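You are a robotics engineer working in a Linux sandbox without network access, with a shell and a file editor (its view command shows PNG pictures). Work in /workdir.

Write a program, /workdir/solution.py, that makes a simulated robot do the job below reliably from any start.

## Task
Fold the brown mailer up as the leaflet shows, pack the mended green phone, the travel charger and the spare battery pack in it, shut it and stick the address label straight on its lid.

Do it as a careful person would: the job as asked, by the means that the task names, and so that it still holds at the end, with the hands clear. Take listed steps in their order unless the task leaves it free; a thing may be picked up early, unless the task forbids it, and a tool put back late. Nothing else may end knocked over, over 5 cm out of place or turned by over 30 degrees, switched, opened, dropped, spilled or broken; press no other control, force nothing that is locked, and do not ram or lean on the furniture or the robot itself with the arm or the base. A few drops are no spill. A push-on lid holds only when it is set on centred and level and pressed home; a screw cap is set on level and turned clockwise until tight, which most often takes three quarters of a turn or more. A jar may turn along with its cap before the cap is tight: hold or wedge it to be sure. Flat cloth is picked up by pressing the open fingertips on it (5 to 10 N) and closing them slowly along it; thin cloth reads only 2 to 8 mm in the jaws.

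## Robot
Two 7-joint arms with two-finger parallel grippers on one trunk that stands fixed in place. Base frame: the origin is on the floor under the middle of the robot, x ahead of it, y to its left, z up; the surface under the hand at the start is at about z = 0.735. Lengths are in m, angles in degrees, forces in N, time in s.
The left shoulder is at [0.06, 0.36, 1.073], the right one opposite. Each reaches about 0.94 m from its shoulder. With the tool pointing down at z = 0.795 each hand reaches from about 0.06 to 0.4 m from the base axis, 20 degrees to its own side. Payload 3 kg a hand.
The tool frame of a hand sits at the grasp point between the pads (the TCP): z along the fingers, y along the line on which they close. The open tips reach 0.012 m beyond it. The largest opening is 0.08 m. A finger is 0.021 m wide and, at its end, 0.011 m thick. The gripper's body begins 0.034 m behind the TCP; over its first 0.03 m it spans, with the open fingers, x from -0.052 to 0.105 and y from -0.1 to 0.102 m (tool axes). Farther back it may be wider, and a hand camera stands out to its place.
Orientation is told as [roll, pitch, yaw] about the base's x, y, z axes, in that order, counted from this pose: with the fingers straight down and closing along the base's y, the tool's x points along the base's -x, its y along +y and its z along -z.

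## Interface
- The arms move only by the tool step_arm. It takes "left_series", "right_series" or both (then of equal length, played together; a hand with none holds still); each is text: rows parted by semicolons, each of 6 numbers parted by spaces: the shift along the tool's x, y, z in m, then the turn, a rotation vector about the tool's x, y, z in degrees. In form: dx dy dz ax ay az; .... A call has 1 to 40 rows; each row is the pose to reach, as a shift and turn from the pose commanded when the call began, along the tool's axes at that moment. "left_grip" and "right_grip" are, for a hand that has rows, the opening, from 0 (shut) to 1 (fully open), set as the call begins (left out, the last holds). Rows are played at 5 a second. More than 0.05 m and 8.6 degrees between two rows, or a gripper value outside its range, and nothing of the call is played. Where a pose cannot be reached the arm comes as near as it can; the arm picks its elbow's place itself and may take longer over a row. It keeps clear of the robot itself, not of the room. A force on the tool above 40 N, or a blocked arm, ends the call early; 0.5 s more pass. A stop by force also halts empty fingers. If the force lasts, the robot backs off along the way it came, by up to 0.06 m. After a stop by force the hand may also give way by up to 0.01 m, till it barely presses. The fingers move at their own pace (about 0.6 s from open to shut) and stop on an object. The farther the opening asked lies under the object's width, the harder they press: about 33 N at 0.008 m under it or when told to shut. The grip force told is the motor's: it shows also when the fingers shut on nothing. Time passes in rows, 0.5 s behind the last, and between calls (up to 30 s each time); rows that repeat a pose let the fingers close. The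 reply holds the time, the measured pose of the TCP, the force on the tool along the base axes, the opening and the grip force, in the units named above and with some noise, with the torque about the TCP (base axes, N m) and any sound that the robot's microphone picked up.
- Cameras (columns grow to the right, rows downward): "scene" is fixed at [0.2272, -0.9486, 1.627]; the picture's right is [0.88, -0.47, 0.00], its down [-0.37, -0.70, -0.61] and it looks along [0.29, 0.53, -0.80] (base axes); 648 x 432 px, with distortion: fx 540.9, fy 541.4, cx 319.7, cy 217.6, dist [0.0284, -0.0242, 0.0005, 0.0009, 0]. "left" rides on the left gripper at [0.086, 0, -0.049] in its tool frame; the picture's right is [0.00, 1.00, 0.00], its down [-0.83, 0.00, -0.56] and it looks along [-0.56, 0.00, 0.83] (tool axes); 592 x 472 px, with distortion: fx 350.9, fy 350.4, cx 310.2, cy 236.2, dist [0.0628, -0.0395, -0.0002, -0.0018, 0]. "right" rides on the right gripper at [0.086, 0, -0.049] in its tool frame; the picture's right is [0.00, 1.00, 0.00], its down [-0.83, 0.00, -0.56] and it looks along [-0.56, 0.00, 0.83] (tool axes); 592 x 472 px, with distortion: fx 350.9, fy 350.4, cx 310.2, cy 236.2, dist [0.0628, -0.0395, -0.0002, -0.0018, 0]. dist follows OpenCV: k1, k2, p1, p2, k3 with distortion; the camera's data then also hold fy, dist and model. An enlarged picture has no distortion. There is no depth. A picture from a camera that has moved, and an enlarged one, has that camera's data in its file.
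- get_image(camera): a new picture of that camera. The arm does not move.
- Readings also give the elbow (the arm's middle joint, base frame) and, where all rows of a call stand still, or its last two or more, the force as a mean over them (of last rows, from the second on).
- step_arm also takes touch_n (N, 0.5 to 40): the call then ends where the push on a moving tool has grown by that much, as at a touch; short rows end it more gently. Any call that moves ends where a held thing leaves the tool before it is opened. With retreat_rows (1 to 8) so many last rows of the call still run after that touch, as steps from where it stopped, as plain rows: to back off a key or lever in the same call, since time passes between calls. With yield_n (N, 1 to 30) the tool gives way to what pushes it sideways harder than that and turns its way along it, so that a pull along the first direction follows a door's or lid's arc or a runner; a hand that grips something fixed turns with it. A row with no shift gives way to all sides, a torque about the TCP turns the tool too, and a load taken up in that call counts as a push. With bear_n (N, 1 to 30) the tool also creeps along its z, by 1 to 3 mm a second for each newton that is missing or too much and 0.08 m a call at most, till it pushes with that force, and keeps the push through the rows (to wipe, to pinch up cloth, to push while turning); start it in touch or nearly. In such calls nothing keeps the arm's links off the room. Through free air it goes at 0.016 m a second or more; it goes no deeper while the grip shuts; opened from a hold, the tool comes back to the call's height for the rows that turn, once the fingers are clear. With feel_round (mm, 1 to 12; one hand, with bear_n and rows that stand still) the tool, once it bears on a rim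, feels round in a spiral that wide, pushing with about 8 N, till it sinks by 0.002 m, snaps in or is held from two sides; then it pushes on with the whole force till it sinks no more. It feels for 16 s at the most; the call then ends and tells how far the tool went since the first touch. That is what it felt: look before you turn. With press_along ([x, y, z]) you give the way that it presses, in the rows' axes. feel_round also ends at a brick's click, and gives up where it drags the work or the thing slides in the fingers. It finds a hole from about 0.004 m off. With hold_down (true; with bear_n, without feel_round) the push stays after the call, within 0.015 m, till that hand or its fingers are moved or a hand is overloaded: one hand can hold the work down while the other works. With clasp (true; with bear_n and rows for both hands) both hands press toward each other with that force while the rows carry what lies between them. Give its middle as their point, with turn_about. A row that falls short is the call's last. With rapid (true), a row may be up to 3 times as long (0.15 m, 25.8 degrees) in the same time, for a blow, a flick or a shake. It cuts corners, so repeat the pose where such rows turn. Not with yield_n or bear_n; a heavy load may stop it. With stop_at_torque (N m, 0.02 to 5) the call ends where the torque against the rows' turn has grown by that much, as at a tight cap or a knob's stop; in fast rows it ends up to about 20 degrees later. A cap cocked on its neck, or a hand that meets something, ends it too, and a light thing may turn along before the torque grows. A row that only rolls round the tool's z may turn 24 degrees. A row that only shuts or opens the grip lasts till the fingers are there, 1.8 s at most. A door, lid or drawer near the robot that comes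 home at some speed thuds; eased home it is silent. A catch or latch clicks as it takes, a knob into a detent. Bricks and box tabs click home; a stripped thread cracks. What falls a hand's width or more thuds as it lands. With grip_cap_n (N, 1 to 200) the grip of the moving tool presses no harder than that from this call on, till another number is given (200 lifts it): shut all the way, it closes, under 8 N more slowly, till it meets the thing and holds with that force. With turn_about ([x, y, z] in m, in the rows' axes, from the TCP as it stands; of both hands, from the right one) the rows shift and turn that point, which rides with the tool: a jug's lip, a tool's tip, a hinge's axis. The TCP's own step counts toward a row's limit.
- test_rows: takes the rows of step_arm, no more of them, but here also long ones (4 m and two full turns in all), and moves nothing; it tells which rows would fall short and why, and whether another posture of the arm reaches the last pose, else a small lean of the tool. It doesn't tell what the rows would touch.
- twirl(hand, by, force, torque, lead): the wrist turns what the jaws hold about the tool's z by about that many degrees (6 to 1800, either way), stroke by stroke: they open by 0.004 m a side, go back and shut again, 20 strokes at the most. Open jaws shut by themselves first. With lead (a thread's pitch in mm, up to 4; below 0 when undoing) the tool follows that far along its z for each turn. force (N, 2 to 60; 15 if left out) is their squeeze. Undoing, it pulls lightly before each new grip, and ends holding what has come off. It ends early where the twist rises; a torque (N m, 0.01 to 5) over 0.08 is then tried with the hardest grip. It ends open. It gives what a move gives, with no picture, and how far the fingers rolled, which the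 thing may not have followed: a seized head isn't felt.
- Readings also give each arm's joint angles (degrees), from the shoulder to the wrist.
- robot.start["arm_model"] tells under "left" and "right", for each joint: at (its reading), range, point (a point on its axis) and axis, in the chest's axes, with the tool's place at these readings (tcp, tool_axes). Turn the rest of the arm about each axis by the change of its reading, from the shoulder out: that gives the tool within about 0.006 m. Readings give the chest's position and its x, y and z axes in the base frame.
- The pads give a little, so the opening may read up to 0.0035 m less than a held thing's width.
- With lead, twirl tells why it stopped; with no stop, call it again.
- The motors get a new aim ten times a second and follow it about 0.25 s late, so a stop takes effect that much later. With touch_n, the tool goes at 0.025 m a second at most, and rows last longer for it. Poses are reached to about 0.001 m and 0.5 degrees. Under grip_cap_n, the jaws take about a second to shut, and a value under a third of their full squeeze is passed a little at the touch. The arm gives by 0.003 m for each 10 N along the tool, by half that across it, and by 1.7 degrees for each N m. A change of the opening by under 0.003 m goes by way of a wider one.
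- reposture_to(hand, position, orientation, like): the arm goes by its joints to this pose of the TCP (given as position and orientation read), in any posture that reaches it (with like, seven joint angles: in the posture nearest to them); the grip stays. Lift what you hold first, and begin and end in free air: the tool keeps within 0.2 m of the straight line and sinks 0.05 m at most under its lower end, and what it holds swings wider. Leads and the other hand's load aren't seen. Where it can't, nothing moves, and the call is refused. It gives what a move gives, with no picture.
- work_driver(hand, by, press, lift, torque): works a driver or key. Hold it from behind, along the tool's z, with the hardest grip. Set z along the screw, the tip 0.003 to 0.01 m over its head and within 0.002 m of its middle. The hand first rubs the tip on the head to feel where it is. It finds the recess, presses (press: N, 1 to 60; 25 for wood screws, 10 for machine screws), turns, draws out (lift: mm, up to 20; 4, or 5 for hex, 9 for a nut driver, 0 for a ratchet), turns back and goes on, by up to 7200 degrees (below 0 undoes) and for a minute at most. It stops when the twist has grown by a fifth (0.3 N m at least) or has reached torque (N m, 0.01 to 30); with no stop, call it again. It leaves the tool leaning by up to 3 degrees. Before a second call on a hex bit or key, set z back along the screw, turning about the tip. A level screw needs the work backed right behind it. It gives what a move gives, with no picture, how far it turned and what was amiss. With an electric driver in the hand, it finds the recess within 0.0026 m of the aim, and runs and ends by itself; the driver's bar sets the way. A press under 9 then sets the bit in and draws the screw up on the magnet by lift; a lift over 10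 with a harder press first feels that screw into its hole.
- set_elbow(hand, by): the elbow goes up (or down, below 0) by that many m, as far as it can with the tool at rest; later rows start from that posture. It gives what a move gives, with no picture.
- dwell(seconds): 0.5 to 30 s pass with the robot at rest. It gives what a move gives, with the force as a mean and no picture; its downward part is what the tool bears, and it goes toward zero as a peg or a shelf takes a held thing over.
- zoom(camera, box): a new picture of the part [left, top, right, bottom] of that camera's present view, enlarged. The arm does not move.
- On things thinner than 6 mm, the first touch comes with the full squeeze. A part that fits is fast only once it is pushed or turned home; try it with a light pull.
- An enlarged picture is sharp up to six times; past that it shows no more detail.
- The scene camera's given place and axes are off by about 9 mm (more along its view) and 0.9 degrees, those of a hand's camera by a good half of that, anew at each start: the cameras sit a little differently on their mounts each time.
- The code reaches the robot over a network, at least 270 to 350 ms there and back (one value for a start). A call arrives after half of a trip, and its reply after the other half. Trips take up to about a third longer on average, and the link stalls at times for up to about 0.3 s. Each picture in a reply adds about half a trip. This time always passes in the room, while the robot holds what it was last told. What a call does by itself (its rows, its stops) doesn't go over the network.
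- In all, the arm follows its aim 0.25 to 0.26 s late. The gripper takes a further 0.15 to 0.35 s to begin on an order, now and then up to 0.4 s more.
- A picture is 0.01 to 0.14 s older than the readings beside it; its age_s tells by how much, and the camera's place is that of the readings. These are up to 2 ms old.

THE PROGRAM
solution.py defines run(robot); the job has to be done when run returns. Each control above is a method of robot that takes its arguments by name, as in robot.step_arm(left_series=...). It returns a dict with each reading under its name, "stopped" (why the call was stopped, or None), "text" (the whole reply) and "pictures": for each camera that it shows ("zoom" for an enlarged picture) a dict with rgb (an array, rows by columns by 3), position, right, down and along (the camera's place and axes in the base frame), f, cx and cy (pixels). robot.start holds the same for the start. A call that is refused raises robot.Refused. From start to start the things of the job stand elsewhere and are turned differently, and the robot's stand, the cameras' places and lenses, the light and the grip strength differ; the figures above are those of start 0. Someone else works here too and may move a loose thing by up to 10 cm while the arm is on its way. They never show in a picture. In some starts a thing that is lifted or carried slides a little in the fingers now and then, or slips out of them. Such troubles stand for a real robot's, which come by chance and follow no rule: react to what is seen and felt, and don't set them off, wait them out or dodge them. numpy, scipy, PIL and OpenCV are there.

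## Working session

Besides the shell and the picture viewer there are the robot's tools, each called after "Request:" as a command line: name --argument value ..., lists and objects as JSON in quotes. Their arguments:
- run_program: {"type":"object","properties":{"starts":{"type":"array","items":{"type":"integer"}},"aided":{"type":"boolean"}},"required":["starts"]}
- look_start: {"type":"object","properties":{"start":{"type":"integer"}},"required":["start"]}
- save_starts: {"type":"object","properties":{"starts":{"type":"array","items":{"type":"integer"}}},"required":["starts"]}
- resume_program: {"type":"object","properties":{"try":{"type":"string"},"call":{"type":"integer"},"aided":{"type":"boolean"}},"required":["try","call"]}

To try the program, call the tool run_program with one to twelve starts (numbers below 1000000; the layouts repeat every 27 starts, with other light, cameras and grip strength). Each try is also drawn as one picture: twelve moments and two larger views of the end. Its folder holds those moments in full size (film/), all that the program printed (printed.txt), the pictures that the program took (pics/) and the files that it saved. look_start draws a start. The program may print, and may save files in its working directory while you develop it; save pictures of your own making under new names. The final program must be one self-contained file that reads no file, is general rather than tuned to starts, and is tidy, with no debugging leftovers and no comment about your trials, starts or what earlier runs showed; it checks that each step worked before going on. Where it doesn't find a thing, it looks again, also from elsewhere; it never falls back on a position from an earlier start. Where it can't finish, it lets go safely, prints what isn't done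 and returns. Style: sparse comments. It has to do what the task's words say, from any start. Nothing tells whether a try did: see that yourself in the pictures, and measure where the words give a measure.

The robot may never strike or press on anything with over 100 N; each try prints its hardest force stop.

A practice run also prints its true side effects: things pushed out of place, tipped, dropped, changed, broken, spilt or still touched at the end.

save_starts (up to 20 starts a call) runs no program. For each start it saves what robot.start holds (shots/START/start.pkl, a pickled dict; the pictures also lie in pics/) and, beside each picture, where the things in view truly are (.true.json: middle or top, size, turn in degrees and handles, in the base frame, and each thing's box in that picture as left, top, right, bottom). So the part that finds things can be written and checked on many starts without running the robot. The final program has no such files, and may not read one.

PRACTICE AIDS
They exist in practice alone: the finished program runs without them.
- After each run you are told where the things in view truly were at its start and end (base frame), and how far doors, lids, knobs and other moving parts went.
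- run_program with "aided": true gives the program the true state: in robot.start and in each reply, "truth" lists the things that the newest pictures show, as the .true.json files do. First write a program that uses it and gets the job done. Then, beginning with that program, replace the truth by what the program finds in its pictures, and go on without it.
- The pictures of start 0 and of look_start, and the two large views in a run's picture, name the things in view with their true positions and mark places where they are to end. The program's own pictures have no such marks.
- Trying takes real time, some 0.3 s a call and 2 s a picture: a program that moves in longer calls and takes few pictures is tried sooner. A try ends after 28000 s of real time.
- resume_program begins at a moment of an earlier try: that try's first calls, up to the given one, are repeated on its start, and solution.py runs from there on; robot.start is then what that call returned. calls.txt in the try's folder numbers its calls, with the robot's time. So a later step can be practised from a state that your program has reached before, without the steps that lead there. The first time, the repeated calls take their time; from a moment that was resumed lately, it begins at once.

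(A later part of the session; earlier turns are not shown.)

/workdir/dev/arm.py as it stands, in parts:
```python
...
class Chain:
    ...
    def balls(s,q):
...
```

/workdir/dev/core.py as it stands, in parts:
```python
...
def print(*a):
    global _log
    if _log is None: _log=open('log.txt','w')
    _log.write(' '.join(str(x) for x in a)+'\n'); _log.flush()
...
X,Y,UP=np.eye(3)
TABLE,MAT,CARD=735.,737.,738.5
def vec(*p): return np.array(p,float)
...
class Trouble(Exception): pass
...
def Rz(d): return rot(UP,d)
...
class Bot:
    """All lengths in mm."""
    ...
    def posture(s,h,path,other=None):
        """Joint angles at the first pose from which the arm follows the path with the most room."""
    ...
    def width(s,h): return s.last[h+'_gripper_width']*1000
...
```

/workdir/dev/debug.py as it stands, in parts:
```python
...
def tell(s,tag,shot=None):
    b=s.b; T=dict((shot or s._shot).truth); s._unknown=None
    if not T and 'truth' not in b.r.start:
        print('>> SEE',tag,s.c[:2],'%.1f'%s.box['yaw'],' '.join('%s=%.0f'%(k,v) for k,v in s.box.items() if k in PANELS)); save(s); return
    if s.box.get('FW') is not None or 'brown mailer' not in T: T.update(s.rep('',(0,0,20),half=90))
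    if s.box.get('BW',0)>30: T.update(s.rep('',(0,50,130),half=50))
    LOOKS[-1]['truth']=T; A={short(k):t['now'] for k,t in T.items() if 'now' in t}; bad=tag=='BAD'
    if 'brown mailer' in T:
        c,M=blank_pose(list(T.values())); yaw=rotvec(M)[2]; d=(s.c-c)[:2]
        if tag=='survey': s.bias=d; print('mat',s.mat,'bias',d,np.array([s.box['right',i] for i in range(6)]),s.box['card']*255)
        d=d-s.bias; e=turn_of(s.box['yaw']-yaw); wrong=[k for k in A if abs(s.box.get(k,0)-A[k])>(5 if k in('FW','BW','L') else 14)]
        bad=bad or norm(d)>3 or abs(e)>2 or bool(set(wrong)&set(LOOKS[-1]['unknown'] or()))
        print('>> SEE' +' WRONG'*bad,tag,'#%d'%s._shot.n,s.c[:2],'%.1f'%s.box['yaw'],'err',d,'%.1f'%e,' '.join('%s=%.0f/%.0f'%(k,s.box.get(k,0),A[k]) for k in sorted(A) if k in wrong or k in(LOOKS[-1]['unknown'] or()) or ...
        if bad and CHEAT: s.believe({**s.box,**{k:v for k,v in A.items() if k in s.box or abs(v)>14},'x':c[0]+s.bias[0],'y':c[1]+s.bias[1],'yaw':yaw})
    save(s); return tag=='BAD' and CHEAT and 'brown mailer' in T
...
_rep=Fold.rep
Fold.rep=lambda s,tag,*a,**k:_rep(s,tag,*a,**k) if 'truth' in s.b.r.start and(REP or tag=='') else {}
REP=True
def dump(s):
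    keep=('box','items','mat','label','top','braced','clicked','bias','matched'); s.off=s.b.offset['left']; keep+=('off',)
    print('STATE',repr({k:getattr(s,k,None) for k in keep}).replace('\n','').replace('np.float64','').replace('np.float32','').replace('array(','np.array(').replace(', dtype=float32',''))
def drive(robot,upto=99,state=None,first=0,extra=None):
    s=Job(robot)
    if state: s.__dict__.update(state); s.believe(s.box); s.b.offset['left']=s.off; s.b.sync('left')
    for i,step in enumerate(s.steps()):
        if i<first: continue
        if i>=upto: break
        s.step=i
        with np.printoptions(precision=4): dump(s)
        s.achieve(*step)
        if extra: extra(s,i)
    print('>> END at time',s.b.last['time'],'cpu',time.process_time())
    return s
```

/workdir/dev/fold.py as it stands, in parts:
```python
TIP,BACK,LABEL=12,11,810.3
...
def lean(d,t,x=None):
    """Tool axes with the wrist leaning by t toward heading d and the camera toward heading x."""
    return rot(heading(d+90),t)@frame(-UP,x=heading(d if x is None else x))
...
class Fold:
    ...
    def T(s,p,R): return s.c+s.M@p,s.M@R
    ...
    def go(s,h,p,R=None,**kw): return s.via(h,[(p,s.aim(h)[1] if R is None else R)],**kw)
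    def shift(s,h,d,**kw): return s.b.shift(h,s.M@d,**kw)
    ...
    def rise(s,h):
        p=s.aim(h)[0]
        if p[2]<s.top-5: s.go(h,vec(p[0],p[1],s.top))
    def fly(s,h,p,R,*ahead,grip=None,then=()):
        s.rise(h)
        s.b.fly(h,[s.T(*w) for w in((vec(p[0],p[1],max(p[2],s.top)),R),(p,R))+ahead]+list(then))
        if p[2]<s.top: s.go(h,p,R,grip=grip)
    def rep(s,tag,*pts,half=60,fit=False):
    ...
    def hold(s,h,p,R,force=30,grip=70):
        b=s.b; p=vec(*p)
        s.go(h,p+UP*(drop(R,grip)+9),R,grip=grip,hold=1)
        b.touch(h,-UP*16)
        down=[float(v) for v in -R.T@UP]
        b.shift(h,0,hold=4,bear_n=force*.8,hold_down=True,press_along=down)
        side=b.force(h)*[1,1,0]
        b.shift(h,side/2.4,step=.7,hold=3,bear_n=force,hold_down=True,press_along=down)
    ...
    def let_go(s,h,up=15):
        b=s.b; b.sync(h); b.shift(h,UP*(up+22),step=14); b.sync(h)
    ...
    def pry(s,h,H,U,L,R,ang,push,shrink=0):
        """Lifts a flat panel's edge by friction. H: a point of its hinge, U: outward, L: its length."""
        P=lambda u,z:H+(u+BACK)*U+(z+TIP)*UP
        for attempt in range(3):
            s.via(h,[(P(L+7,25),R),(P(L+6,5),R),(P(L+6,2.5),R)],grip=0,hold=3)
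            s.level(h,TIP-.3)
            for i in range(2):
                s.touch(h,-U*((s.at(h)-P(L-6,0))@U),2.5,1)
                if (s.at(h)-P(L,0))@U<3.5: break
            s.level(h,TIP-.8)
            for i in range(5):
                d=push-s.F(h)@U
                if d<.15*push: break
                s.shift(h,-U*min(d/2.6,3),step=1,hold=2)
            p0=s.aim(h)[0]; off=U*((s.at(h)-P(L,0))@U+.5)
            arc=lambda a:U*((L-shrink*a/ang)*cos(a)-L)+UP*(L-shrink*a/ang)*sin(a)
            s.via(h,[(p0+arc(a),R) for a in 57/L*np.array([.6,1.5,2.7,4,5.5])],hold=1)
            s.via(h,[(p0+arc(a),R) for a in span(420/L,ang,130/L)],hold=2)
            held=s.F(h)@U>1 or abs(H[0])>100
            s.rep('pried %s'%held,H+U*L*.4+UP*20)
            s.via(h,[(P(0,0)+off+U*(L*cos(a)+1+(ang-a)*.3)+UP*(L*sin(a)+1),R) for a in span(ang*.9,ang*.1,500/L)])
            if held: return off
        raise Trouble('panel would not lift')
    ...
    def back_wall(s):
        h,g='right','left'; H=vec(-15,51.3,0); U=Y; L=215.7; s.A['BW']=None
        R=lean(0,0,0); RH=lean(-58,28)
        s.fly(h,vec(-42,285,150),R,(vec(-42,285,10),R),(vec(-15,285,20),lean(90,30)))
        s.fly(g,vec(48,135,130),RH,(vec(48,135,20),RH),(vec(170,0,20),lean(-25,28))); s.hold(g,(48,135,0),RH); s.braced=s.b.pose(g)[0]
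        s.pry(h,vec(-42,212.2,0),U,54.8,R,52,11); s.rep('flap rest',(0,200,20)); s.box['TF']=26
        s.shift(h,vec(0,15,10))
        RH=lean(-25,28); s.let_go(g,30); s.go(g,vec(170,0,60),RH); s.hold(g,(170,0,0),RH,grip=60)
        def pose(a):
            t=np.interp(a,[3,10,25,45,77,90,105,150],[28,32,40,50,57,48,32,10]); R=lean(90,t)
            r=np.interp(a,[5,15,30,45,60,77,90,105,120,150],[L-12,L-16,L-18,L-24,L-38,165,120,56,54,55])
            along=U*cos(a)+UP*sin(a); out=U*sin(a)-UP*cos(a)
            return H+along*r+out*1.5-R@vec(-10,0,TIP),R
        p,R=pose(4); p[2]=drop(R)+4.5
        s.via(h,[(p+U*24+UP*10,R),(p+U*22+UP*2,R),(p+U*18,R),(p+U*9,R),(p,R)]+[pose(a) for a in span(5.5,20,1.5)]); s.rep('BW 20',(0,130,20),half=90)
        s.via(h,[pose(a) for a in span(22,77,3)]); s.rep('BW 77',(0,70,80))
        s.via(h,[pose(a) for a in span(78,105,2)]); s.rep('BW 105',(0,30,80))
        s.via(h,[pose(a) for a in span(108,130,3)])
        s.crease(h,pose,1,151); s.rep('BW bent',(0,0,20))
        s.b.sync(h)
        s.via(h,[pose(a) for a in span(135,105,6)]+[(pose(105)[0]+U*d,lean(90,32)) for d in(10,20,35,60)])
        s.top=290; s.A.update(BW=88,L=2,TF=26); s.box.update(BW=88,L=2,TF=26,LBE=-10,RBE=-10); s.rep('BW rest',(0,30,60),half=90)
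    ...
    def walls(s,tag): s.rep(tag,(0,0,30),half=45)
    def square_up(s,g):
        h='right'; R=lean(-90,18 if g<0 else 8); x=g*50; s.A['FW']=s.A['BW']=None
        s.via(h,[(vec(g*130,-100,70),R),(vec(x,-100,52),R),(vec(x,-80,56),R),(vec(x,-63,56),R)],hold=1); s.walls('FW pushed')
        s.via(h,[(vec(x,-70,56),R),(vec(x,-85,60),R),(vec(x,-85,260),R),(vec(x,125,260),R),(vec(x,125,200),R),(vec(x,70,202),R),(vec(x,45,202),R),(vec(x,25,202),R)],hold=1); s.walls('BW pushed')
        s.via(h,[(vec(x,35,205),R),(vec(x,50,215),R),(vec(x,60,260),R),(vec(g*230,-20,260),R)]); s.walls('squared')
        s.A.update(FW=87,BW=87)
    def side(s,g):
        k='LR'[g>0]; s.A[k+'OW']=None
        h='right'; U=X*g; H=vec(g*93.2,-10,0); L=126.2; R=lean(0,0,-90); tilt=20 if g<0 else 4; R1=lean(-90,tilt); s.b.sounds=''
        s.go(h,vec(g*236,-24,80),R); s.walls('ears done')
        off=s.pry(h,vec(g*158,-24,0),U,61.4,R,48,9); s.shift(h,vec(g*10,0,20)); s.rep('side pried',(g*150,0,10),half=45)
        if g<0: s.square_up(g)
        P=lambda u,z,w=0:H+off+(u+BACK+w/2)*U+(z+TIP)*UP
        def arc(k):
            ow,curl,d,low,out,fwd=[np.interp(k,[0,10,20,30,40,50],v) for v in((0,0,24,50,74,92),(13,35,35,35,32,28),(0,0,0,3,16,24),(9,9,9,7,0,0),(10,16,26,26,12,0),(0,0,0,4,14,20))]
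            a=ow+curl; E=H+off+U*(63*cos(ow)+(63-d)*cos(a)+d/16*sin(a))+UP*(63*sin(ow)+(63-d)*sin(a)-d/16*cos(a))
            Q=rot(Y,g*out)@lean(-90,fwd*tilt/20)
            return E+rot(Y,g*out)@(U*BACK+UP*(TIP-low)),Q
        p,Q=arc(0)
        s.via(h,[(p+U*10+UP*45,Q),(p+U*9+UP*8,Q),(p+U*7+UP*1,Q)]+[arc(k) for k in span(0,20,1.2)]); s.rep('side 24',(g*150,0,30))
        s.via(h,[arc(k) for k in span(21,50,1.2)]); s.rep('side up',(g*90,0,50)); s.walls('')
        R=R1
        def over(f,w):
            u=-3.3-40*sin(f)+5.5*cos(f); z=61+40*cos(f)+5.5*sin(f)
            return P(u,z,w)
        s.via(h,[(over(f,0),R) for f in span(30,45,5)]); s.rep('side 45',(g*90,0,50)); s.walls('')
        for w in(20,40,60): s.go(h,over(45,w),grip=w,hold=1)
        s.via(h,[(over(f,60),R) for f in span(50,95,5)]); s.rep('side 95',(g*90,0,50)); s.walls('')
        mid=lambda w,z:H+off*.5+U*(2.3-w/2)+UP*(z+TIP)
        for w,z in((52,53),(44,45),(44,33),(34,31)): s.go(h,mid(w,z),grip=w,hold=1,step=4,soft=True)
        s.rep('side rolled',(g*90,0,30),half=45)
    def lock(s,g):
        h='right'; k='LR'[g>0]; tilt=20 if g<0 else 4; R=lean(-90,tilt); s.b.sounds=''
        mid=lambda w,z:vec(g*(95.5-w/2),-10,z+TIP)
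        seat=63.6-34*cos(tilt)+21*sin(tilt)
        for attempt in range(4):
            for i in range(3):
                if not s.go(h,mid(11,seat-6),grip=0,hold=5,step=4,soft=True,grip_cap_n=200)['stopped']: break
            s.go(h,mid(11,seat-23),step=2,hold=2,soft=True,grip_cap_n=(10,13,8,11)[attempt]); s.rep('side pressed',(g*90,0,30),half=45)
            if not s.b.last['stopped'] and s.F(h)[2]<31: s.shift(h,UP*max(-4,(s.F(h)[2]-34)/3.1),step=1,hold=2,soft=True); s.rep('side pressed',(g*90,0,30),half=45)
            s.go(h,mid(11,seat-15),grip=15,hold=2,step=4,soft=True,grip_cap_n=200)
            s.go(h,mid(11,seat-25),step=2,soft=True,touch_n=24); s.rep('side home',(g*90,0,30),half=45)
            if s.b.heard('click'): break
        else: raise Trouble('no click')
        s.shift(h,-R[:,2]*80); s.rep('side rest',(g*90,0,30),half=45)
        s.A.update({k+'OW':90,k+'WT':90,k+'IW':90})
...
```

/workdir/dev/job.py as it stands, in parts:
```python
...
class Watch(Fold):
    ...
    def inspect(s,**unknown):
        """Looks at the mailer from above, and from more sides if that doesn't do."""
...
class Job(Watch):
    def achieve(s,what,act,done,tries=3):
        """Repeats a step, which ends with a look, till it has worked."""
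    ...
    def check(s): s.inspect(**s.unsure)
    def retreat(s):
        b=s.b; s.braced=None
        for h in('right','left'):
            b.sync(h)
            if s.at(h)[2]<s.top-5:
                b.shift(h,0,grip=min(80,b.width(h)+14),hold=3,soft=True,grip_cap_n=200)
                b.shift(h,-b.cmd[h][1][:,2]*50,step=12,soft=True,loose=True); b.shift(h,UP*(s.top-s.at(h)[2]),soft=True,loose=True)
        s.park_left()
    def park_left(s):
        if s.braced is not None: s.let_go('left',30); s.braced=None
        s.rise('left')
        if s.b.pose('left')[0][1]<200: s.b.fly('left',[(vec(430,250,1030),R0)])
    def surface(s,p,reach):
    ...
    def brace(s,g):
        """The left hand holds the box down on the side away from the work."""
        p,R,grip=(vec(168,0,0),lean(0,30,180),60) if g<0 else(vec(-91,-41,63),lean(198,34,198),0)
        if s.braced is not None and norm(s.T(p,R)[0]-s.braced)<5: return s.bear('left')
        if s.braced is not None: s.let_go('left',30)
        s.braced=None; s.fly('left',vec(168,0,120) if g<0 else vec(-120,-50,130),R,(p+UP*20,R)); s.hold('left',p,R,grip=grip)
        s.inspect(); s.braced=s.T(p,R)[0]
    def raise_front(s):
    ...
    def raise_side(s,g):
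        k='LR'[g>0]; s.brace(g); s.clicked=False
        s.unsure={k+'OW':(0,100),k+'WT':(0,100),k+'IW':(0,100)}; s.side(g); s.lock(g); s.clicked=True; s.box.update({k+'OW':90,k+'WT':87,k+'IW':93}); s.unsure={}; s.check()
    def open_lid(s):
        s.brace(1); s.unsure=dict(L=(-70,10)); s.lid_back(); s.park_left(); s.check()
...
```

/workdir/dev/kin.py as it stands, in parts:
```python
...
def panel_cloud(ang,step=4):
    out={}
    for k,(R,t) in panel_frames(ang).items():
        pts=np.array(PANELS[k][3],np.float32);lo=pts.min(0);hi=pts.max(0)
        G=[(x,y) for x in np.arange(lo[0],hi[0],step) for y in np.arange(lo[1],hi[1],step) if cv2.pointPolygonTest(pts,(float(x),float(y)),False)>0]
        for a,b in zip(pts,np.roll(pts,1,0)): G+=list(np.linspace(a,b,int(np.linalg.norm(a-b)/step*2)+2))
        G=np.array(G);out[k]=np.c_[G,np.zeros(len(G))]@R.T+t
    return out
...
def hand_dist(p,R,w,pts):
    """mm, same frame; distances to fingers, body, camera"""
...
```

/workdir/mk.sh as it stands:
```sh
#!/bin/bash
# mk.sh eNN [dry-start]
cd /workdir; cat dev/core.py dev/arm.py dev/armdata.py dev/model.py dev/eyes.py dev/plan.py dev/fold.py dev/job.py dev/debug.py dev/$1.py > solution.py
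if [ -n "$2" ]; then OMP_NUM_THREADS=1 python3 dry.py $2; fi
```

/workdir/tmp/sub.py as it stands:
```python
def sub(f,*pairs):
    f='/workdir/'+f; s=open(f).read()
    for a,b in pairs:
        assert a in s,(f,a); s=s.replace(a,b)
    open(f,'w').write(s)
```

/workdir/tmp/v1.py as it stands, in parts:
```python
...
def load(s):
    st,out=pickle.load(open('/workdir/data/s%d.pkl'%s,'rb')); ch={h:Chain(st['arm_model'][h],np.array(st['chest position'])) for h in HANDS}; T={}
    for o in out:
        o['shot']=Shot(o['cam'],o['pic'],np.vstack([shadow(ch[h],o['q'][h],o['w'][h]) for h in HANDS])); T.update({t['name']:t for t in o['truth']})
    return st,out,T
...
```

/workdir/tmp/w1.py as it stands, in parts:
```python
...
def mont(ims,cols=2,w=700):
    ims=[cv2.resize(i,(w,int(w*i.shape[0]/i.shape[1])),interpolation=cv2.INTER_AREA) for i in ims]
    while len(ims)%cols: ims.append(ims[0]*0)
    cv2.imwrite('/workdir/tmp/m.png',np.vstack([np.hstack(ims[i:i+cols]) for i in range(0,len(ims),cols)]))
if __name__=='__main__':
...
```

```bash
cd /workdir; cat > tmp/ed2.py <<'E'
import sys; sys.path.insert(0,'/workdir/tmp')
from sub import sub
sub('dev/fold.py',
("""    def side(s,g):
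        k='LR'[g>0]; s.A[k+'OW']=None
        h='right'; U=X*g; H=vec(g*93.2,-10,0); L=126.2; R=lean(0,0,-90); tilt=20 if g<0 else 4; R1=lean(-90,tilt); s.b.sounds=''
        s.go(h,vec(g*236,-24,80),R); s.walls('ears done')
        off=s.pry(h,vec(g*158,-24,0),U,61.4,R,48,9); s.shift(h,vec(g*10,0,20)); s.rep('side pried',(g*150,0,10),half=45)
        if g<0: s.square_up(g)
        P=lambda u,z,w=0:H+off+(u+BACK+w/2)*U+(z+TIP)*UP
""","""    def curl(s,g):
        h='right'; R=lean(0,0,-90); s.A['LR'[g>0]+'OW']=None
        s.fly(h,vec(g*236,-24,80),R,(vec(g*230,-24,12),R),(vec(g*205,-24,60),R))
        s.pry(h,vec(g*158,-24,0),X*g,61.4,R,48,9); s.shift(h,vec(g*10,0,20)); s.rep('!side pried',(g*150,0,10),half=45)
    def side(s,g):
        k='LR'[g>0]; s.A[k+'OW']=None
        h='right'; U=X*g; H=vec(g*93.2,-10,0); L=126.2; tilt=20 if g<0 else 4; R1=lean(-90,tilt); s.b.sounds=''
        s.fly(h,vec(g*230,-60,150),lean(0,0,-90),(vec(g*235,-10,20),lean(0,0,-90)),(vec(g*85,-10,110),R1),(vec(g*90,-10,35),R1))
        if g<0: s.square_up(g)
        P=lambda u,z,w=0:H+(u+BACK+w/2)*U+(z+TIP)*UP
"""),
("E=H+off+U*","E=H+U*"),("H+off*.5+U*","H+U*"),
("""            s.go(h,mid(11,seat-23),step=2""","""            if s.b.width(h)<5: raise Trouble('the wall is not between the fingers')
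            s.go(h,mid(11,seat-23),step=2"""),
("s.rep('side rest'","s.rep('!side rest'"),
("s.rep('pried %s'%held","s.rep('!'*(abs(H[0])>100)+'pried %s'%held"),
)
sub('dev/job.py',
("""        p,R,grip=(vec(168,0,0),lean(0,30,180),60) if g<0 else(vec(-91,-41,63),lean(198,34,198),0)
""","""        p,R,grip,above={-1:(vec(168,0,0),lean(0,30,180),60,vec(168,0,120)),0:(vec(65,-8,0),lean(-60,12,-90),0,vec(72,-22,130)),1:(vec(-91,-41,63),lean(198,34,198),0,vec(-120,-50,130))}[g]
"""),
("""        if s.braced is not None: s.let_go('left',30)
        s.braced=None; s.fly('left',vec(168,0,120) if g<0 else vec(-120,-50,130),R,(p+UP*20,R)); s.hold('left',p,R,grip=grip)
""","""        if s.braced is not None: s.let_go('left',30)
        s.braced=None; s.fly('left',above,R,(p+UP*20,R),grip=grip); s.hold('left',p,R,grip=grip)
"""),
("""        k='LR'[g>0]; s.brace(g); s.clicked=False
        s.unsure={k+'OW':(0,100),k+'WT':(0,100),k+'IW':(0,100)}; s.side(g); s.lock(g); s.clicked=True; s.box.update({k+'OW':90,k+'WT':87,k+'IW':93}); s.unsure={}; s.check()
""","""        k='LR'[g>0]; s.clicked=False; hinges={k+'OW':90,k+'WT':85,k+'IW':95}
        if sum(s.box.get(k,0) for k in hinges)<30: s.brace(max(g,0)); s.curl(g); s.box.update({k+'OW':0,k+'WT':4,k+'IW':15})
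        s.brace(g); s.unsure={k:(0,110) for k in hinges}; s.side(g); s.lock(g)
        s.clicked=True; s.box.update(hinges); s.unsure={}; s.check()
"""))
sub('dev/debug.py',("Fold.rep=lambda s,tag,*a,**k:_rep(s,tag,*a,**k) if 'truth' in s.b.r.start and(REP or tag=='') else {}\nREP=True",
"Fold.rep=lambda s,tag,*a,**k:_rep(s,tag,*a,**k) if 'truth' in s.b.r.start and(tag[:1]=='!' or tag=='=' or tag and getattr(s,'step',0)>=REP) else {}\nREP=7"),
("s.rep('',(0,0,20),half=90)","s.rep('=',(0,0,20),half=90)"),
("    if s.box.get('BW',0)>30: T.update(s.rep('',(0,50,130),half=50))\n",""),
("        s.achieve(*step)\n","        try: s.achieve(*step)\n        except Trouble as why: print('>> FAILED',why); s.retreat(); return s\n"))
E
python3 tmp/ed2.py; ./mk.sh e26; cat > tmp/w3.py <<'E'
from w1 import *
for fw,bw in((70,72),(93,93),(85,85)):
    C=panel_cloud(dict(FW=fw,BW=bw,TF=26,L=2,LFE=85,LBE=85,RFE=-10,RBE=-10))
    for p,R in((vec(65,-8,15),lean(-60,12,-90)),(vec(72,-22,130),lean(-60,12,-90)),(vec(68,-15,70),lean(-60,12,-90)),(vec(65,-8,70),lean(-60,12,-90)),(vec(65,-8,150),lean(-60,12,-90))):
        print(fw,bw,p,{k:np.round(hand_dist(p,R,0,v)).tolist() for k,v in C.items() if min(hand_dist(p,R,0,v))<15 and k!='B'})
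E
cd tmp; python3 w3.py; sed -n 60,100p ../dry.py
```

```text
70 72 [65. -8. 15.] {}
70 72 [ 72. -22. 130.] {}
70 72 [ 68. -15.  70.] {}
70 72 [65. -8. 70.] {}
70 72 [ 65.  -8. 150.] {}
93 93 [65. -8. 15.] {'FW': [24.0, 1.0, 35.0], 'BW': [46.0, 12.0, 106.0], 'L': [53.0, 12.0, 89.0], 'TF': [116.0, 8.0, 97.0], 'RFE': [25.0, 2.0, 38.0], 'RBE': [49.0, 13.0, 108.0], 'RLW': [54.0, 12.0, 89.0]}
93 93 [ 72. -22. 130.] {'TF': [45.0, -4.0, 76.0]}
93 93 [ 68. -15.  70.] {'L': [50.0, 14.0, 92.0], 'TF': [73.0, 4.0, 75.0], 'RLW': [51.0, 14.0, 93.0]}
93 93 [65. -8. 70.] {'L': [44.0, 7.0, 85.0], 'TF': [68.0, -2.0, 69.0], 'RLW': [44.0, 7.0, 86.0]}
93 93 [ 65.  -8. 150.] {'TF': [23.0, -10.0, 72.0]}
85 85 [65. -8. 15.] {'FW': [31.0, 7.0, 29.0], 'RFE': [31.0, 8.0, 32.0]}
85 85 [ 72. -22. 130.] {}
85 85 [ 68. -15.  70.] {}
85 85 [65. -8. 70.] {}
85 85 [ 65.  -8. 150.] {'TF': [50.0, 7.0, 95.0]}
            if q is not None and np.abs(v[:,2]).max()>100:
                B=s.ch[h].balls(q)[len(G['HAND_BALLS']):];arm=(np.linalg.norm((v@j.M.T+j.c)[:,None]-B[None,:,:3],axis=2)-B[:,3]).min()
            if np.abs(v[:,2]).max()<1: c+=3
            for nm,x,lim in(('finger',f,0),('body',b,5),('cam',c,7),('arm',arm,15)):
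                kk=(s._n+1,h,k,nm)
                if x<lim and x<s.worst.get(kk,(99,))[0]: s.worst[kk]=(x,p)
    def dwell(s,seconds): s.t+=seconds;return s.reply()
    def get_image(s,camera,box=None):
        r=s.reply();r['pictures']={camera:st['pictures'][camera]};T=[dict(x) for x in st['truth']]
        names={x['name'] for x in T}
        for k in('front wall','back wall','lid','tuck flap'):
            if 'brown mailer '+k not in names and len(sys.argv)>2: T.append({'name':'brown mailer '+k,'now':0})
        for x in T:
            if 'now' in x and len(sys.argv)>2: x['now']=float(sys.argv[2])
        r['truth']=T;return r
    zoom=get_image
MATS={0:(638,-360),1:(586,-310),2:(586,-310),3:(638,-310),4:(538,-410),5:(538,-360),6:(688,-310),7:(538,-310),8:(586,-360),9:(638,-310),10:(486,-310),11:(586,-310),12:(538,-360),13:(688,-310),14:(638,-310),15:(586,-360),16:(586,-360),17:(586,-360),18:(586,-360),19:(638,-360)}
J=G['Job'];T=pickle.load(open('/workdir/tmp/all.pkl','rb'))[S];vec=G['vec'];V=os.environ.get('V')
G['print']=lambda *a:(str(a[0]).startswith(('>> T','>> A','   detour')) or V and str(a[0]).startswith(('>>','   plan','>> LEFT'))) and print(m._n,*a)
J.F=lambda s,h:np.array([20.,20.,20.])*np.sign(s.at(h)+1e-3);J.rep=lambda s,*a,**k:{};J.tell=J.tell_item=lambda *a:None;J.snap=lambda *a:None;G['dump']=lambda s:None
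G['Bot'].heard=lambda s,w:True;G['Bot'].log=lambda *a:None
class W(float):
    def __sub__(a,b): return 0.
    def __lt__(a,b): return b==14
G['Bot'].width=lambda s,h:W(max(2,s.last[h+'_gripper_width']*1000))
JOB=[];_i=J.__init__
def init(s,r): _i(s,r);JOB.append(s)
J.__init__=init
def survey(s):
    t=T['brown mailer'];s.believe(dict(x=t['centre'][0]*1000,y=t['centre'][1]*1000,yaw=t['yaw']));s.mat=vec(*(eval(os.environ['MAT']) if 'MAT' in os.environ else MATS[S]));s.look(s.c,(180,),15,400)
def find_things(s): s.items={k:vec(*np.array(T[n]['centre'][:2])*1000,T[n]['yaw']) for k,n in G['NAMES'].items() if k!='label'}
def find_label(s):
    P=np.r_[s.mat+(-60,325),810];s.look(P,(215,240,180),20,280);s.label=vec(T['label feeder']['centre'][0]*1000-43+s.mat[0]-MATS[S][0],s.mat[1]+325,810.3),0
J.survey,J.find_things,J.find_label=survey,find_things,find_label;J.measure=J.still_there=lambda *a:True;G['refine']=lambda a,b,*c:b;G['support']=lambda *a:0;J.seen=lambda s,shot,kind,*a:s.items[kind];J.packed=lambda s,k:(s.look(s.c+20*G['UP'],[s.box['yaw']-a for a in(90,60,120)],10,300),1)
_plan=G['plan_push'];_push=J.push_blank;LAST=[]
G['plan_push']=lambda *a:(LAST.append(_plan(*a)),LAST[-1])[1]
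def push(s):
    _push(s)
J.push_blank=push
_ct=J.carry_thing;MOVED=[]
J.carry_thing=lambda s,k,path,*a:(MOVED.append((k,path[-1][0][:2].round())),_ct(s,k,path,*a))
```

```bash
cd /workdir; cat > tmp/ed3.py <<'E'
import sys; sys.path.insert(0,'/workdir/tmp')
from sub import sub
sub('dev/job.py',
("0:(vec(65,-8,0),lean(-60,12,-90),0,vec(72,-22,130))","0:(vec(65,-4,0),lean(-55,12,-90),0,vec(75,-32,140))"),
("""        if s.braced is not None: s.let_go('left',30)
        s.braced=None; s.fly('left',above""","""        s.unbrace(); s.fly('left',above"""),
("s.inspect(); s.braced=s.T(p,R)[0]","s.inspect(); s.braced=s.T(p,R)[0]; s.way_out=above"),
("""    def park_left(s):
        if s.braced is not None: s.let_go('left',30); s.braced=None
        s.rise('left')
""","""    def unbrace(s):
        if s.braced is not None: s.let_go('left',0); s.go('left',s.way_out); s.braced=None
    def park_left(s):
        s.unbrace(); s.rise('left')
"""),
)
sub('dev/fold.py',("s.hold(g,(48,135,0),RH); s.braced=s.b.pose(g)[0]","s.hold(g,(48,135,0),RH)"),
("s.hold(g,(170,0,0),RH,grip=60)","s.hold(g,(170,0,0),RH,grip=60); s.braced=s.b.pose(g)[0]; s.way_out=vec(175,0,80)"))
sub('dev/debug.py',("'braced',","'braced','way_out',"))
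E
python3 tmp/ed3.py; ./mk.sh e26; sed -i "s/def __lt__(a,b): return b==14/def __lt__(a,b): return b==14\n/" dry.py; (K=3 OMP_NUM_THREADS=1 python3 dry.py 0 > tmp/d0.txt 2>&1 &  K=3 OMP_NUM_THREADS=1 python3 dry.py 10 > tmp/d10.txt 2>&1; wait); cut -c1-200 tmp/d0.txt tmp/d10.txt
```

```text
Traceback (most recent call last):
  File "/workdir/dry.py", line 103, in <module>
    try: G['run'](m)
         ~~~~~~~~^^^
  File "<string>", line 1144, in run
  File "<string>", line 1139, in drive
  File "<string>", line 898, in achieve
  File "<string>", line 1048, in raise_front
  File "<string>", line 596, in front_wall
  File "<string>", line 578, in pry
TypeError: can't multiply sequence by non-int of type 'numpy.bool'
92    detour [262.4 211.5 159.1 103.5  56.3  19.7  -4.3 -13.7  -7.   14.8  31.9  64.5]
Traceback (most recent call last):
  File "/workdir/dry.py", line 103, in <module>
    try: G['run'](m)
         ~~~~~~~~^^^
  File "<string>", line 1144, in run
  File "<string>", line 1139, in drive
  File "<string>", line 898, in achieve
  File "<string>", line 1048, in raise_front
  File "<string>", line 596, in front_wall
  File "<string>", line 578, in pry
TypeError: can't multiply sequence by non-int of type 'numpy.bool'
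```

```bash
cd /workdir; sed -i "s/'!'\*(abs(H\[0\])>100)+/'!'*int(abs(H[0])>100)+/" dev/fold.py; ./mk.sh e26; (K=3 OMP_NUM_THREADS=1 python3 dry.py 0 > tmp/d0.txt 2>&1 &  K=3 OMP_NUM_THREADS=1 python3 dry.py 10 > tmp/d10.txt 2>&1; wait); cut -c1-250 tmp/d0.txt tmp/d10.txt
```

```text
169    detour [102.4  41.6  20.   54.6  61.4  56.2  66.8  90.3 122.3 160.2 201.1 240. ]
174    detour [115.3  81.3  49.3  21.7   1.8 -10.1 -13.8  -9.4   2.9  22.4  48.2  79.4]
184    detour [ 79.6  32.1  -1.8 -20.  -36.1 -41.9 -35.5 -27.3  -2.4  35.7  80.5 115.2]
211 >> TROUBLE out of reach
213 >> AGAIN locking the left wall
213 >> TROUBLE out of reach
214 >> AGAIN locking the left wall
214 >> TROUBLE out of reach
215 >> AGAIN locking the left wall
0 dry gap 36 215 calls 533 s cpu 46 pushes 4 room {(1, 'r', 'feed'): 7, (2, 'r', 'feed'): 9, (3, 'r', 'feed'): 6}
92    detour [262.4 211.5 159.1 103.5  56.3  19.7  -4.3 -13.7  -7.   14.8  31.9  64.5]
119    detour [ 90.8  53.3  13.1 -11.6 -19.1  -9.6  15.2  53.5 102.8 160.  213.4 262.4]
132    detour [240.  222.2 194.  159.3 120.2  80.1  43.7  16.5  13.9  20.8  34.4  64.5]
164    detour [102.4  12.3 -26.9  -6.4 -49.2 -71.1 -63.8 -31.6  22.6  91.4 166.5 231.2]
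202 >> TROUBLE out of reach
204 >> AGAIN locking the left wall
204 >> TROUBLE out of reach
205 >> AGAIN locking the left wall
205 >> TROUBLE out of reach
206 >> AGAIN locking the left wall
10 dry gap 36 206 calls 508 s cpu 52 pushes 4 room {(1, 'r', 'feed'): 6, (2, 'l', 'feed'): -3}
```

```bash
cd /workdir/tmp; cat > w4.py <<'E'
from w1 import *
st=pickle.load(open('/workdir/shots/0/start.pkl','rb'))
class Rb: start=st
b=Bot(Rb); far=np.array([[0,-2000,0,1.]])
for c in((516,-365),(545,-365),(545,-465),(516,-465)):
    M=Rz(78); c=vec(*c,CARD); T=lambda p,R:(c+M@p,M@R)
    Rr=lean(0,0,-90); fr=b.posture('right',[T(vec(-236,-24,150),Rr),T(vec(-230,-24,12),Rr),T(vec(-205,-24,60),Rr)],far); rb=b.chain['right'].balls(fr[0][1])
    out=[]
    for d,t,cam in((-55,12,-90),(-20,15,-90),(0,15,-90),(0,20,-90),(0,15,-60),(0,15,-120),(20,20,-90)):
        R=lean(d,t,cam); res=[]
        for top in (290,140):
            f=b.posture('left',[T(vec(75,-32,top),R),T(vec(75,-32,140),R),T(vec(65,-4,15),R)],rb); res.append(round(f[0][0]))
        out.append(res)
    print(c,round(fr[0][0]),out,f[0][1])
E
OMP_NUM_THREADS=1 python3 w4.py
```

```text
[ 516.  -365.   738.5] 19 [[-436, -314], [-182, -15], [5, 19], [19, 19], [5, 19], [4, 19], [19, 19]] [  36.7   60.2   23.5   62.9  -12.7   43.  -138. ]
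[ 545.  -365.   738.5] 19 [[-597, -463], [-365, -211], [-199, -54], [-93, 13], [-188, -59], [-200, -51], [19, 19]] [  37.9   65.8   22.5   51.5  -11.3   48.4 -141.1]
[ 545.  -465.   738.5] 19 [[-1294, -1198], [-1040, -927], [-891, -802], [-809, -710], [-868, -797], [-909, -790], [-624, -603]] [  43.7   76.8   28.4   33.   -20.5   55.2 -136.1]
[ 516.  -465.   738.5] 19 [[-1187, -1039], [-871, -759], [-741, -617], [-644, -542], [-744, -625], [-754, -611], [-500, -450]] [  48.7   82.9   28.5   20.3  -20.4   60.7 -136.2]
```

```bash
cd /workdir; for f in runs/0[4-9]*/log.txt; do grep -B7 -E "^>> pried.*(LIW|RIW)=[0-9]{2}|^>> pried.*LIW=-" $f | grep -E "^#|pried" | tail -7 | cut -c1-120 | sed "s|^|$(echo $f | cut -c6-8) |"; done | tail -75
```

```text
067 #66 t=307 r [-231.6  -22.9   11.1] err [-7.5 -0.9 -0.3] 0.2 F [1.4 0.6 1.4] w 0.0 g 225 touch
067 #67 t=309 r [-229.9  -22.8   11.3] err [-1.3 -0.8 -0.1] 0.2 F [-3.5 -0.2  1.9] w 0.0 g 223 
067 #68 t=311 r [-229.8  -22.8   11.3] err [-2.9 -0.8 -0.1] 0.2 F [-4.2 -1.3  1.2] w 0.0 g 224 
067 #69 t=313 r [-229.3  -22.8   11.9] err [-3.9 -0.8  0.5] 0.4 F [-9.  -1.3  0.9] w 0.0 g 223 
067 #70 t=315 r [-228.3  -22.6   17. ] err [-3.1 -0.6  0.2] 0.3 F [-6.5 -0.1  0.6] w 0.0 g 222 
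067 #71 t=324 r [-196.   -22.2   92.6] err [-0.9 -0.2  0.7] 0.1 F [-1.   0.3  0.1] w 0.0 g 193 
067 >> pried False LBE=80 LFE=84 LIW=11 LOW=25 LWT=19 RBE=-13 RFE=-10 RIW=1 RWT=-1 ([0.53, -0.312, 0.74], 90.0, 1)
068 #36 t=281 r [-232.   -24.2   10.7] err [-0.  -0.2 -0.7] 0.2 F [0.2 0.1 0. ] w 0.0 g 226 
068 #37 t=283 r [-232.   -24.2   10.7] err [-0.  -0.2 -1.1] 0.2 F [0.2 0.  0.1] w 0.0 g 225 
068 #38 t=285 r [-230.4  -24.6   11.1] err [-1.4 -0.6 -0.7] 0.2 F [-2.5  0.9  0.4] w 0.0 g 223 
068 #39 t=287 r [-230.1  -24.4   11.3] err [-3.6 -0.4 -0.5] 0.4 F [-7.9 -2.4 -0.1] w 0.0 g 223 
068 #40 t=289 r [-229.8  -24.2   17.2] err [-3.6 -0.2 -0. ] 0.4 F [-6.9 -1.8  1.3] w 0.0 g 223 
068 #41 t=294 r [-208.7  -24.1   59.1] err [-2.6 -0.1  1.7] 0.3 F [-3.3 -0.8  1.5] w 0.0 g 202 
068 >> pried True LBE=80 LFE=85 LIW=36 LWT=15 RBE=-13 RFE=-10 RIW=1 RWT=-1 ([0.529, -0.312, 0.739], 90.0, 0)
069 #9 t=274 r [-235.2  -26.1   12.1] err [ 1.2 -2.1  1.8] 0.3 F [-0.2  0.   0.2] w 0.2 g 228 
069 #10 t=277 r [-230.1  -24.9   11.6] err [-4.6 -0.9  1.3] 0.4 F [-1.6  0.5 -0.1] w 0.2 g 222 touch
069 #11 t=278 r [-229.9  -25.6   10.9] err [-2.7 -1.6  0.6] 0.5 F [-5.8  3.   2.1] w 0.2 g 222 
069 #12 t=280 r [-229.7  -25.7   10.9] err [-3.7 -1.7  0.6] 0.7 F [-8.2 -1.1  1.3] w 0.2 g 221 
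069 #13 t=282 r [-229.5  -26.    15.8] err [-3.8 -2.  -0. ] 0.7 F [-9.5  0.3  0.7] w 0.2 g 221 
069 #14 t=288 r [-208.4  -25.6   57.8] err [-2.7 -1.6  1.8] 0.6 F [-6.7 -1.1  5.2] w 0.2 g 201 
069 >> pried True LBE=80 LFE=85 LIW=38 LWT=12 ([0.53, -0.312, 0.739], 90.0, 0)
073 #14 t=282 r [-230.1  -25.5   10.8] err [-0.  -1.5 -0. ] 0.4 F [-1.   1.1  0.2] w 0.2 g 223 
073 #15 t=284 r [-229.9  -25.5   11.7] err [-2.8 -1.5  0.9] 0.6 F [-6.  -0.6  0.4] w 0.2 g 222 
073 #16 t=286 r [-229.8  -25.6   11.2] err [-3.9 -1.6  0.4] 0.6 F [-7.   0.8  0.1] w 0.2 g 222 
073 #17 t=287 r [-229.6  -25.7   11.9] err [-4.4 -1.7  1.1] 0.7 F [-8.8 -1.3  0.1] w 0.2 g 222 
073 #18 t=290 r [-229.5  -25.7   17.3] err [-4.6 -1.7  1. ] 0.6 F [-9.  -2.   0.1] w 0.2 g 221 
073 #19 t=295 r [-207.5  -25.6   58.7] err [-2.7 -1.6  2.3] 0.6 F [-5.6 -0.1  4.5] w 0.2 g 200 
073 >> pried True LBE=80 LFE=85 LIW=40 LWT=12 ([0.529, -0.312, 0.739], 90.0, 0)
076 #108 t=471 r [222.9 -26.3  10.6] err [-0.8 -2.3 -0.9] 1.2 F [ 0.6  0.1 -0. ] w 0.0 g 124 
076 #109 t=473 r [219.5 -26.   10.8] err [-1.2 -2.  -0.7] 1.2 F [ 1.1 -0.   0.2] w 0.0 g 122 
076 #110 t=475 r [216.9 -26.5  10.6] err [-0.8 -2.5 -0.9] 1.2 F [ 1.2 -0.1 -0.1] w 0.0 g 119 
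076 #111 t=477 r [214.6 -25.7  10.6] err [-0.2 -1.7 -0.9] 1.1 F [ 1.4 -1.8  2.7] w 0.0 g 118 
076 #112 t=479 r [214.3 -25.1  15.9] err [-0.2 -1.1 -1.1] 1.2 F [ 0.9 -0.5  0.9] w 0.0 g 120 
076 #113 t=485 r [193.4 -26.5  56.2] err [-1.1 -2.5 -1. ] 1.2 F [-0.2 -0.1  0. ] w 0.0 g 126 
076 >> pried True BW=84 FW=85 LBE=89 LFE=89 LIW=90 LOW=90 LWT=90 RFE=-32 ([0.607, -0.258, 0.739], -99.0, 0)
080 #69 t=478 r [231.1 -24.   11.8] err [ 1.  -0.   0.1] 0.2 F [-0.2 -0.1  0.3] w 0.0 g 141 
080 #70 t=480 r [230.9 -24.5  11.1] err [ 0.8 -0.5 -0.1] 0.2 F [-0.   0.  -0.1] w 0.0 g 140 
080 #71 t=482 r [229.8 -24.1  10.5] err [ 2.7 -0.1 -0.7] 0.1 F [ 4.  -0.3  0.8] w 0.0 g 138 
080 #72 t=483 r [229.4 -24.2  11.3] err [ 4.2 -0.2  0.1] 0.3 F [9.2 0.2 0.2] w 0.0 g 138 
080 #73 t=486 r [228.  -23.6  16.5] err [ 3.1  0.4 -0.2] 0.2 F [ 6.4 -1.2  0.6] w 0.0 g 138 
080 #74 t=491 r [207.5 -24.2  58. ] err [ 2.6 -0.2  1.2] 0.2 F [3.2 0.2 1.2] w 0.0 g 142 
080 >> pried True FW=83 LBE=90 LIW=98 LOW=90 LWT=81 RBE=83 RFE=94 RIW=16 RWT=34 ([0.612, -0.303, 0.739], -90.0, 0)
092 #629 t=1209 r [-236.7  -24.2   11.3] err [-0.3 -0.2  0. ] 0.3 F [ 0.   0.2 -0.1] w 0.0 g 230 
092 #630 t=1211 r [-233.   -24.5   10.8] err [-8.9 -0.5 -0.5] 0.3 F [-1.8 -0.2  0. ] w 0.0 g 226 touch
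092 #631 t=1213 r [-232.5  -24.4   10.9] err [-2.3 -0.4 -0.4] 0.3 F [-6.5 -1.6  0.7] w 0.0 g 225 
092 #632 t=1214 r [-232.5  -24.2   11.3] err [-3.3 -0.2  0. ] 0.4 F [-8.4 -1.3  0.1] w 0.0 g 225 
092 #633 t=1216 r [-232.1  -24.1   17.5] err [-3.  -0.1  0.7] 0.3 F [-8.3 -0.1  0. ] w 0.0 g 223 
092 #634 t=1222 r [-211.3  -24.3   58.3] err [-2.3 -0.3  1.4] 0.4 F [-4.9 -0.9  3.8] w 0.0 g 203 
092 >> pried True LBE=80 LFE=85 LIW=37 LWT=14 RBE=-18 ([0.546, -0.367, 0.739], 78.0, 0)
092 #508 t=1037 r [-225.9  -24.2   11.1] err [-1.6 -0.2 -0.2] 0.1 F [-3.2 -0.1  1.7] w 0.3 g 219 
092 #509 t=1039 r [-224.5  -24.1   11.2] err [-2.4 -0.1 -0.1] 0.2 F [-5.4 -0.4  2.3] w 0.3 g 218 
092 #510 t=1040 r [-223.3  -24.5   11.5] err [-2.6 -0.5  0.2] 0.2 F [-6.7  0.2  2.2] w 0.3 g 216 
092 #511 t=1042 r [-222.7  -24.4   11.4] err [-2.9 -0.4  0.1] 0.3 F [-7.3 -1.3  2.2] w 0.3 g 216 
092 #512 t=1044 r [-219.1  -24.4   16.2] err [ 0.5 -0.4 -0.6] 0.1 F [-1.4  0.7  0.4] w 0.3 g 213 
092 #513 t=1050 r [-201.5  -24.1   57.1] err [-2.  -0.1  0.2] 0.3 F [-5.7 -1.3 -0.1] w 0.3 g 196 
092 >> pried True LFE=83 LIW=-12 LOW=12 LWT=-56 RIW=5 ROW=5 RWT=5 ([0.536, -0.357, 0.774], 76.0, 15)
```

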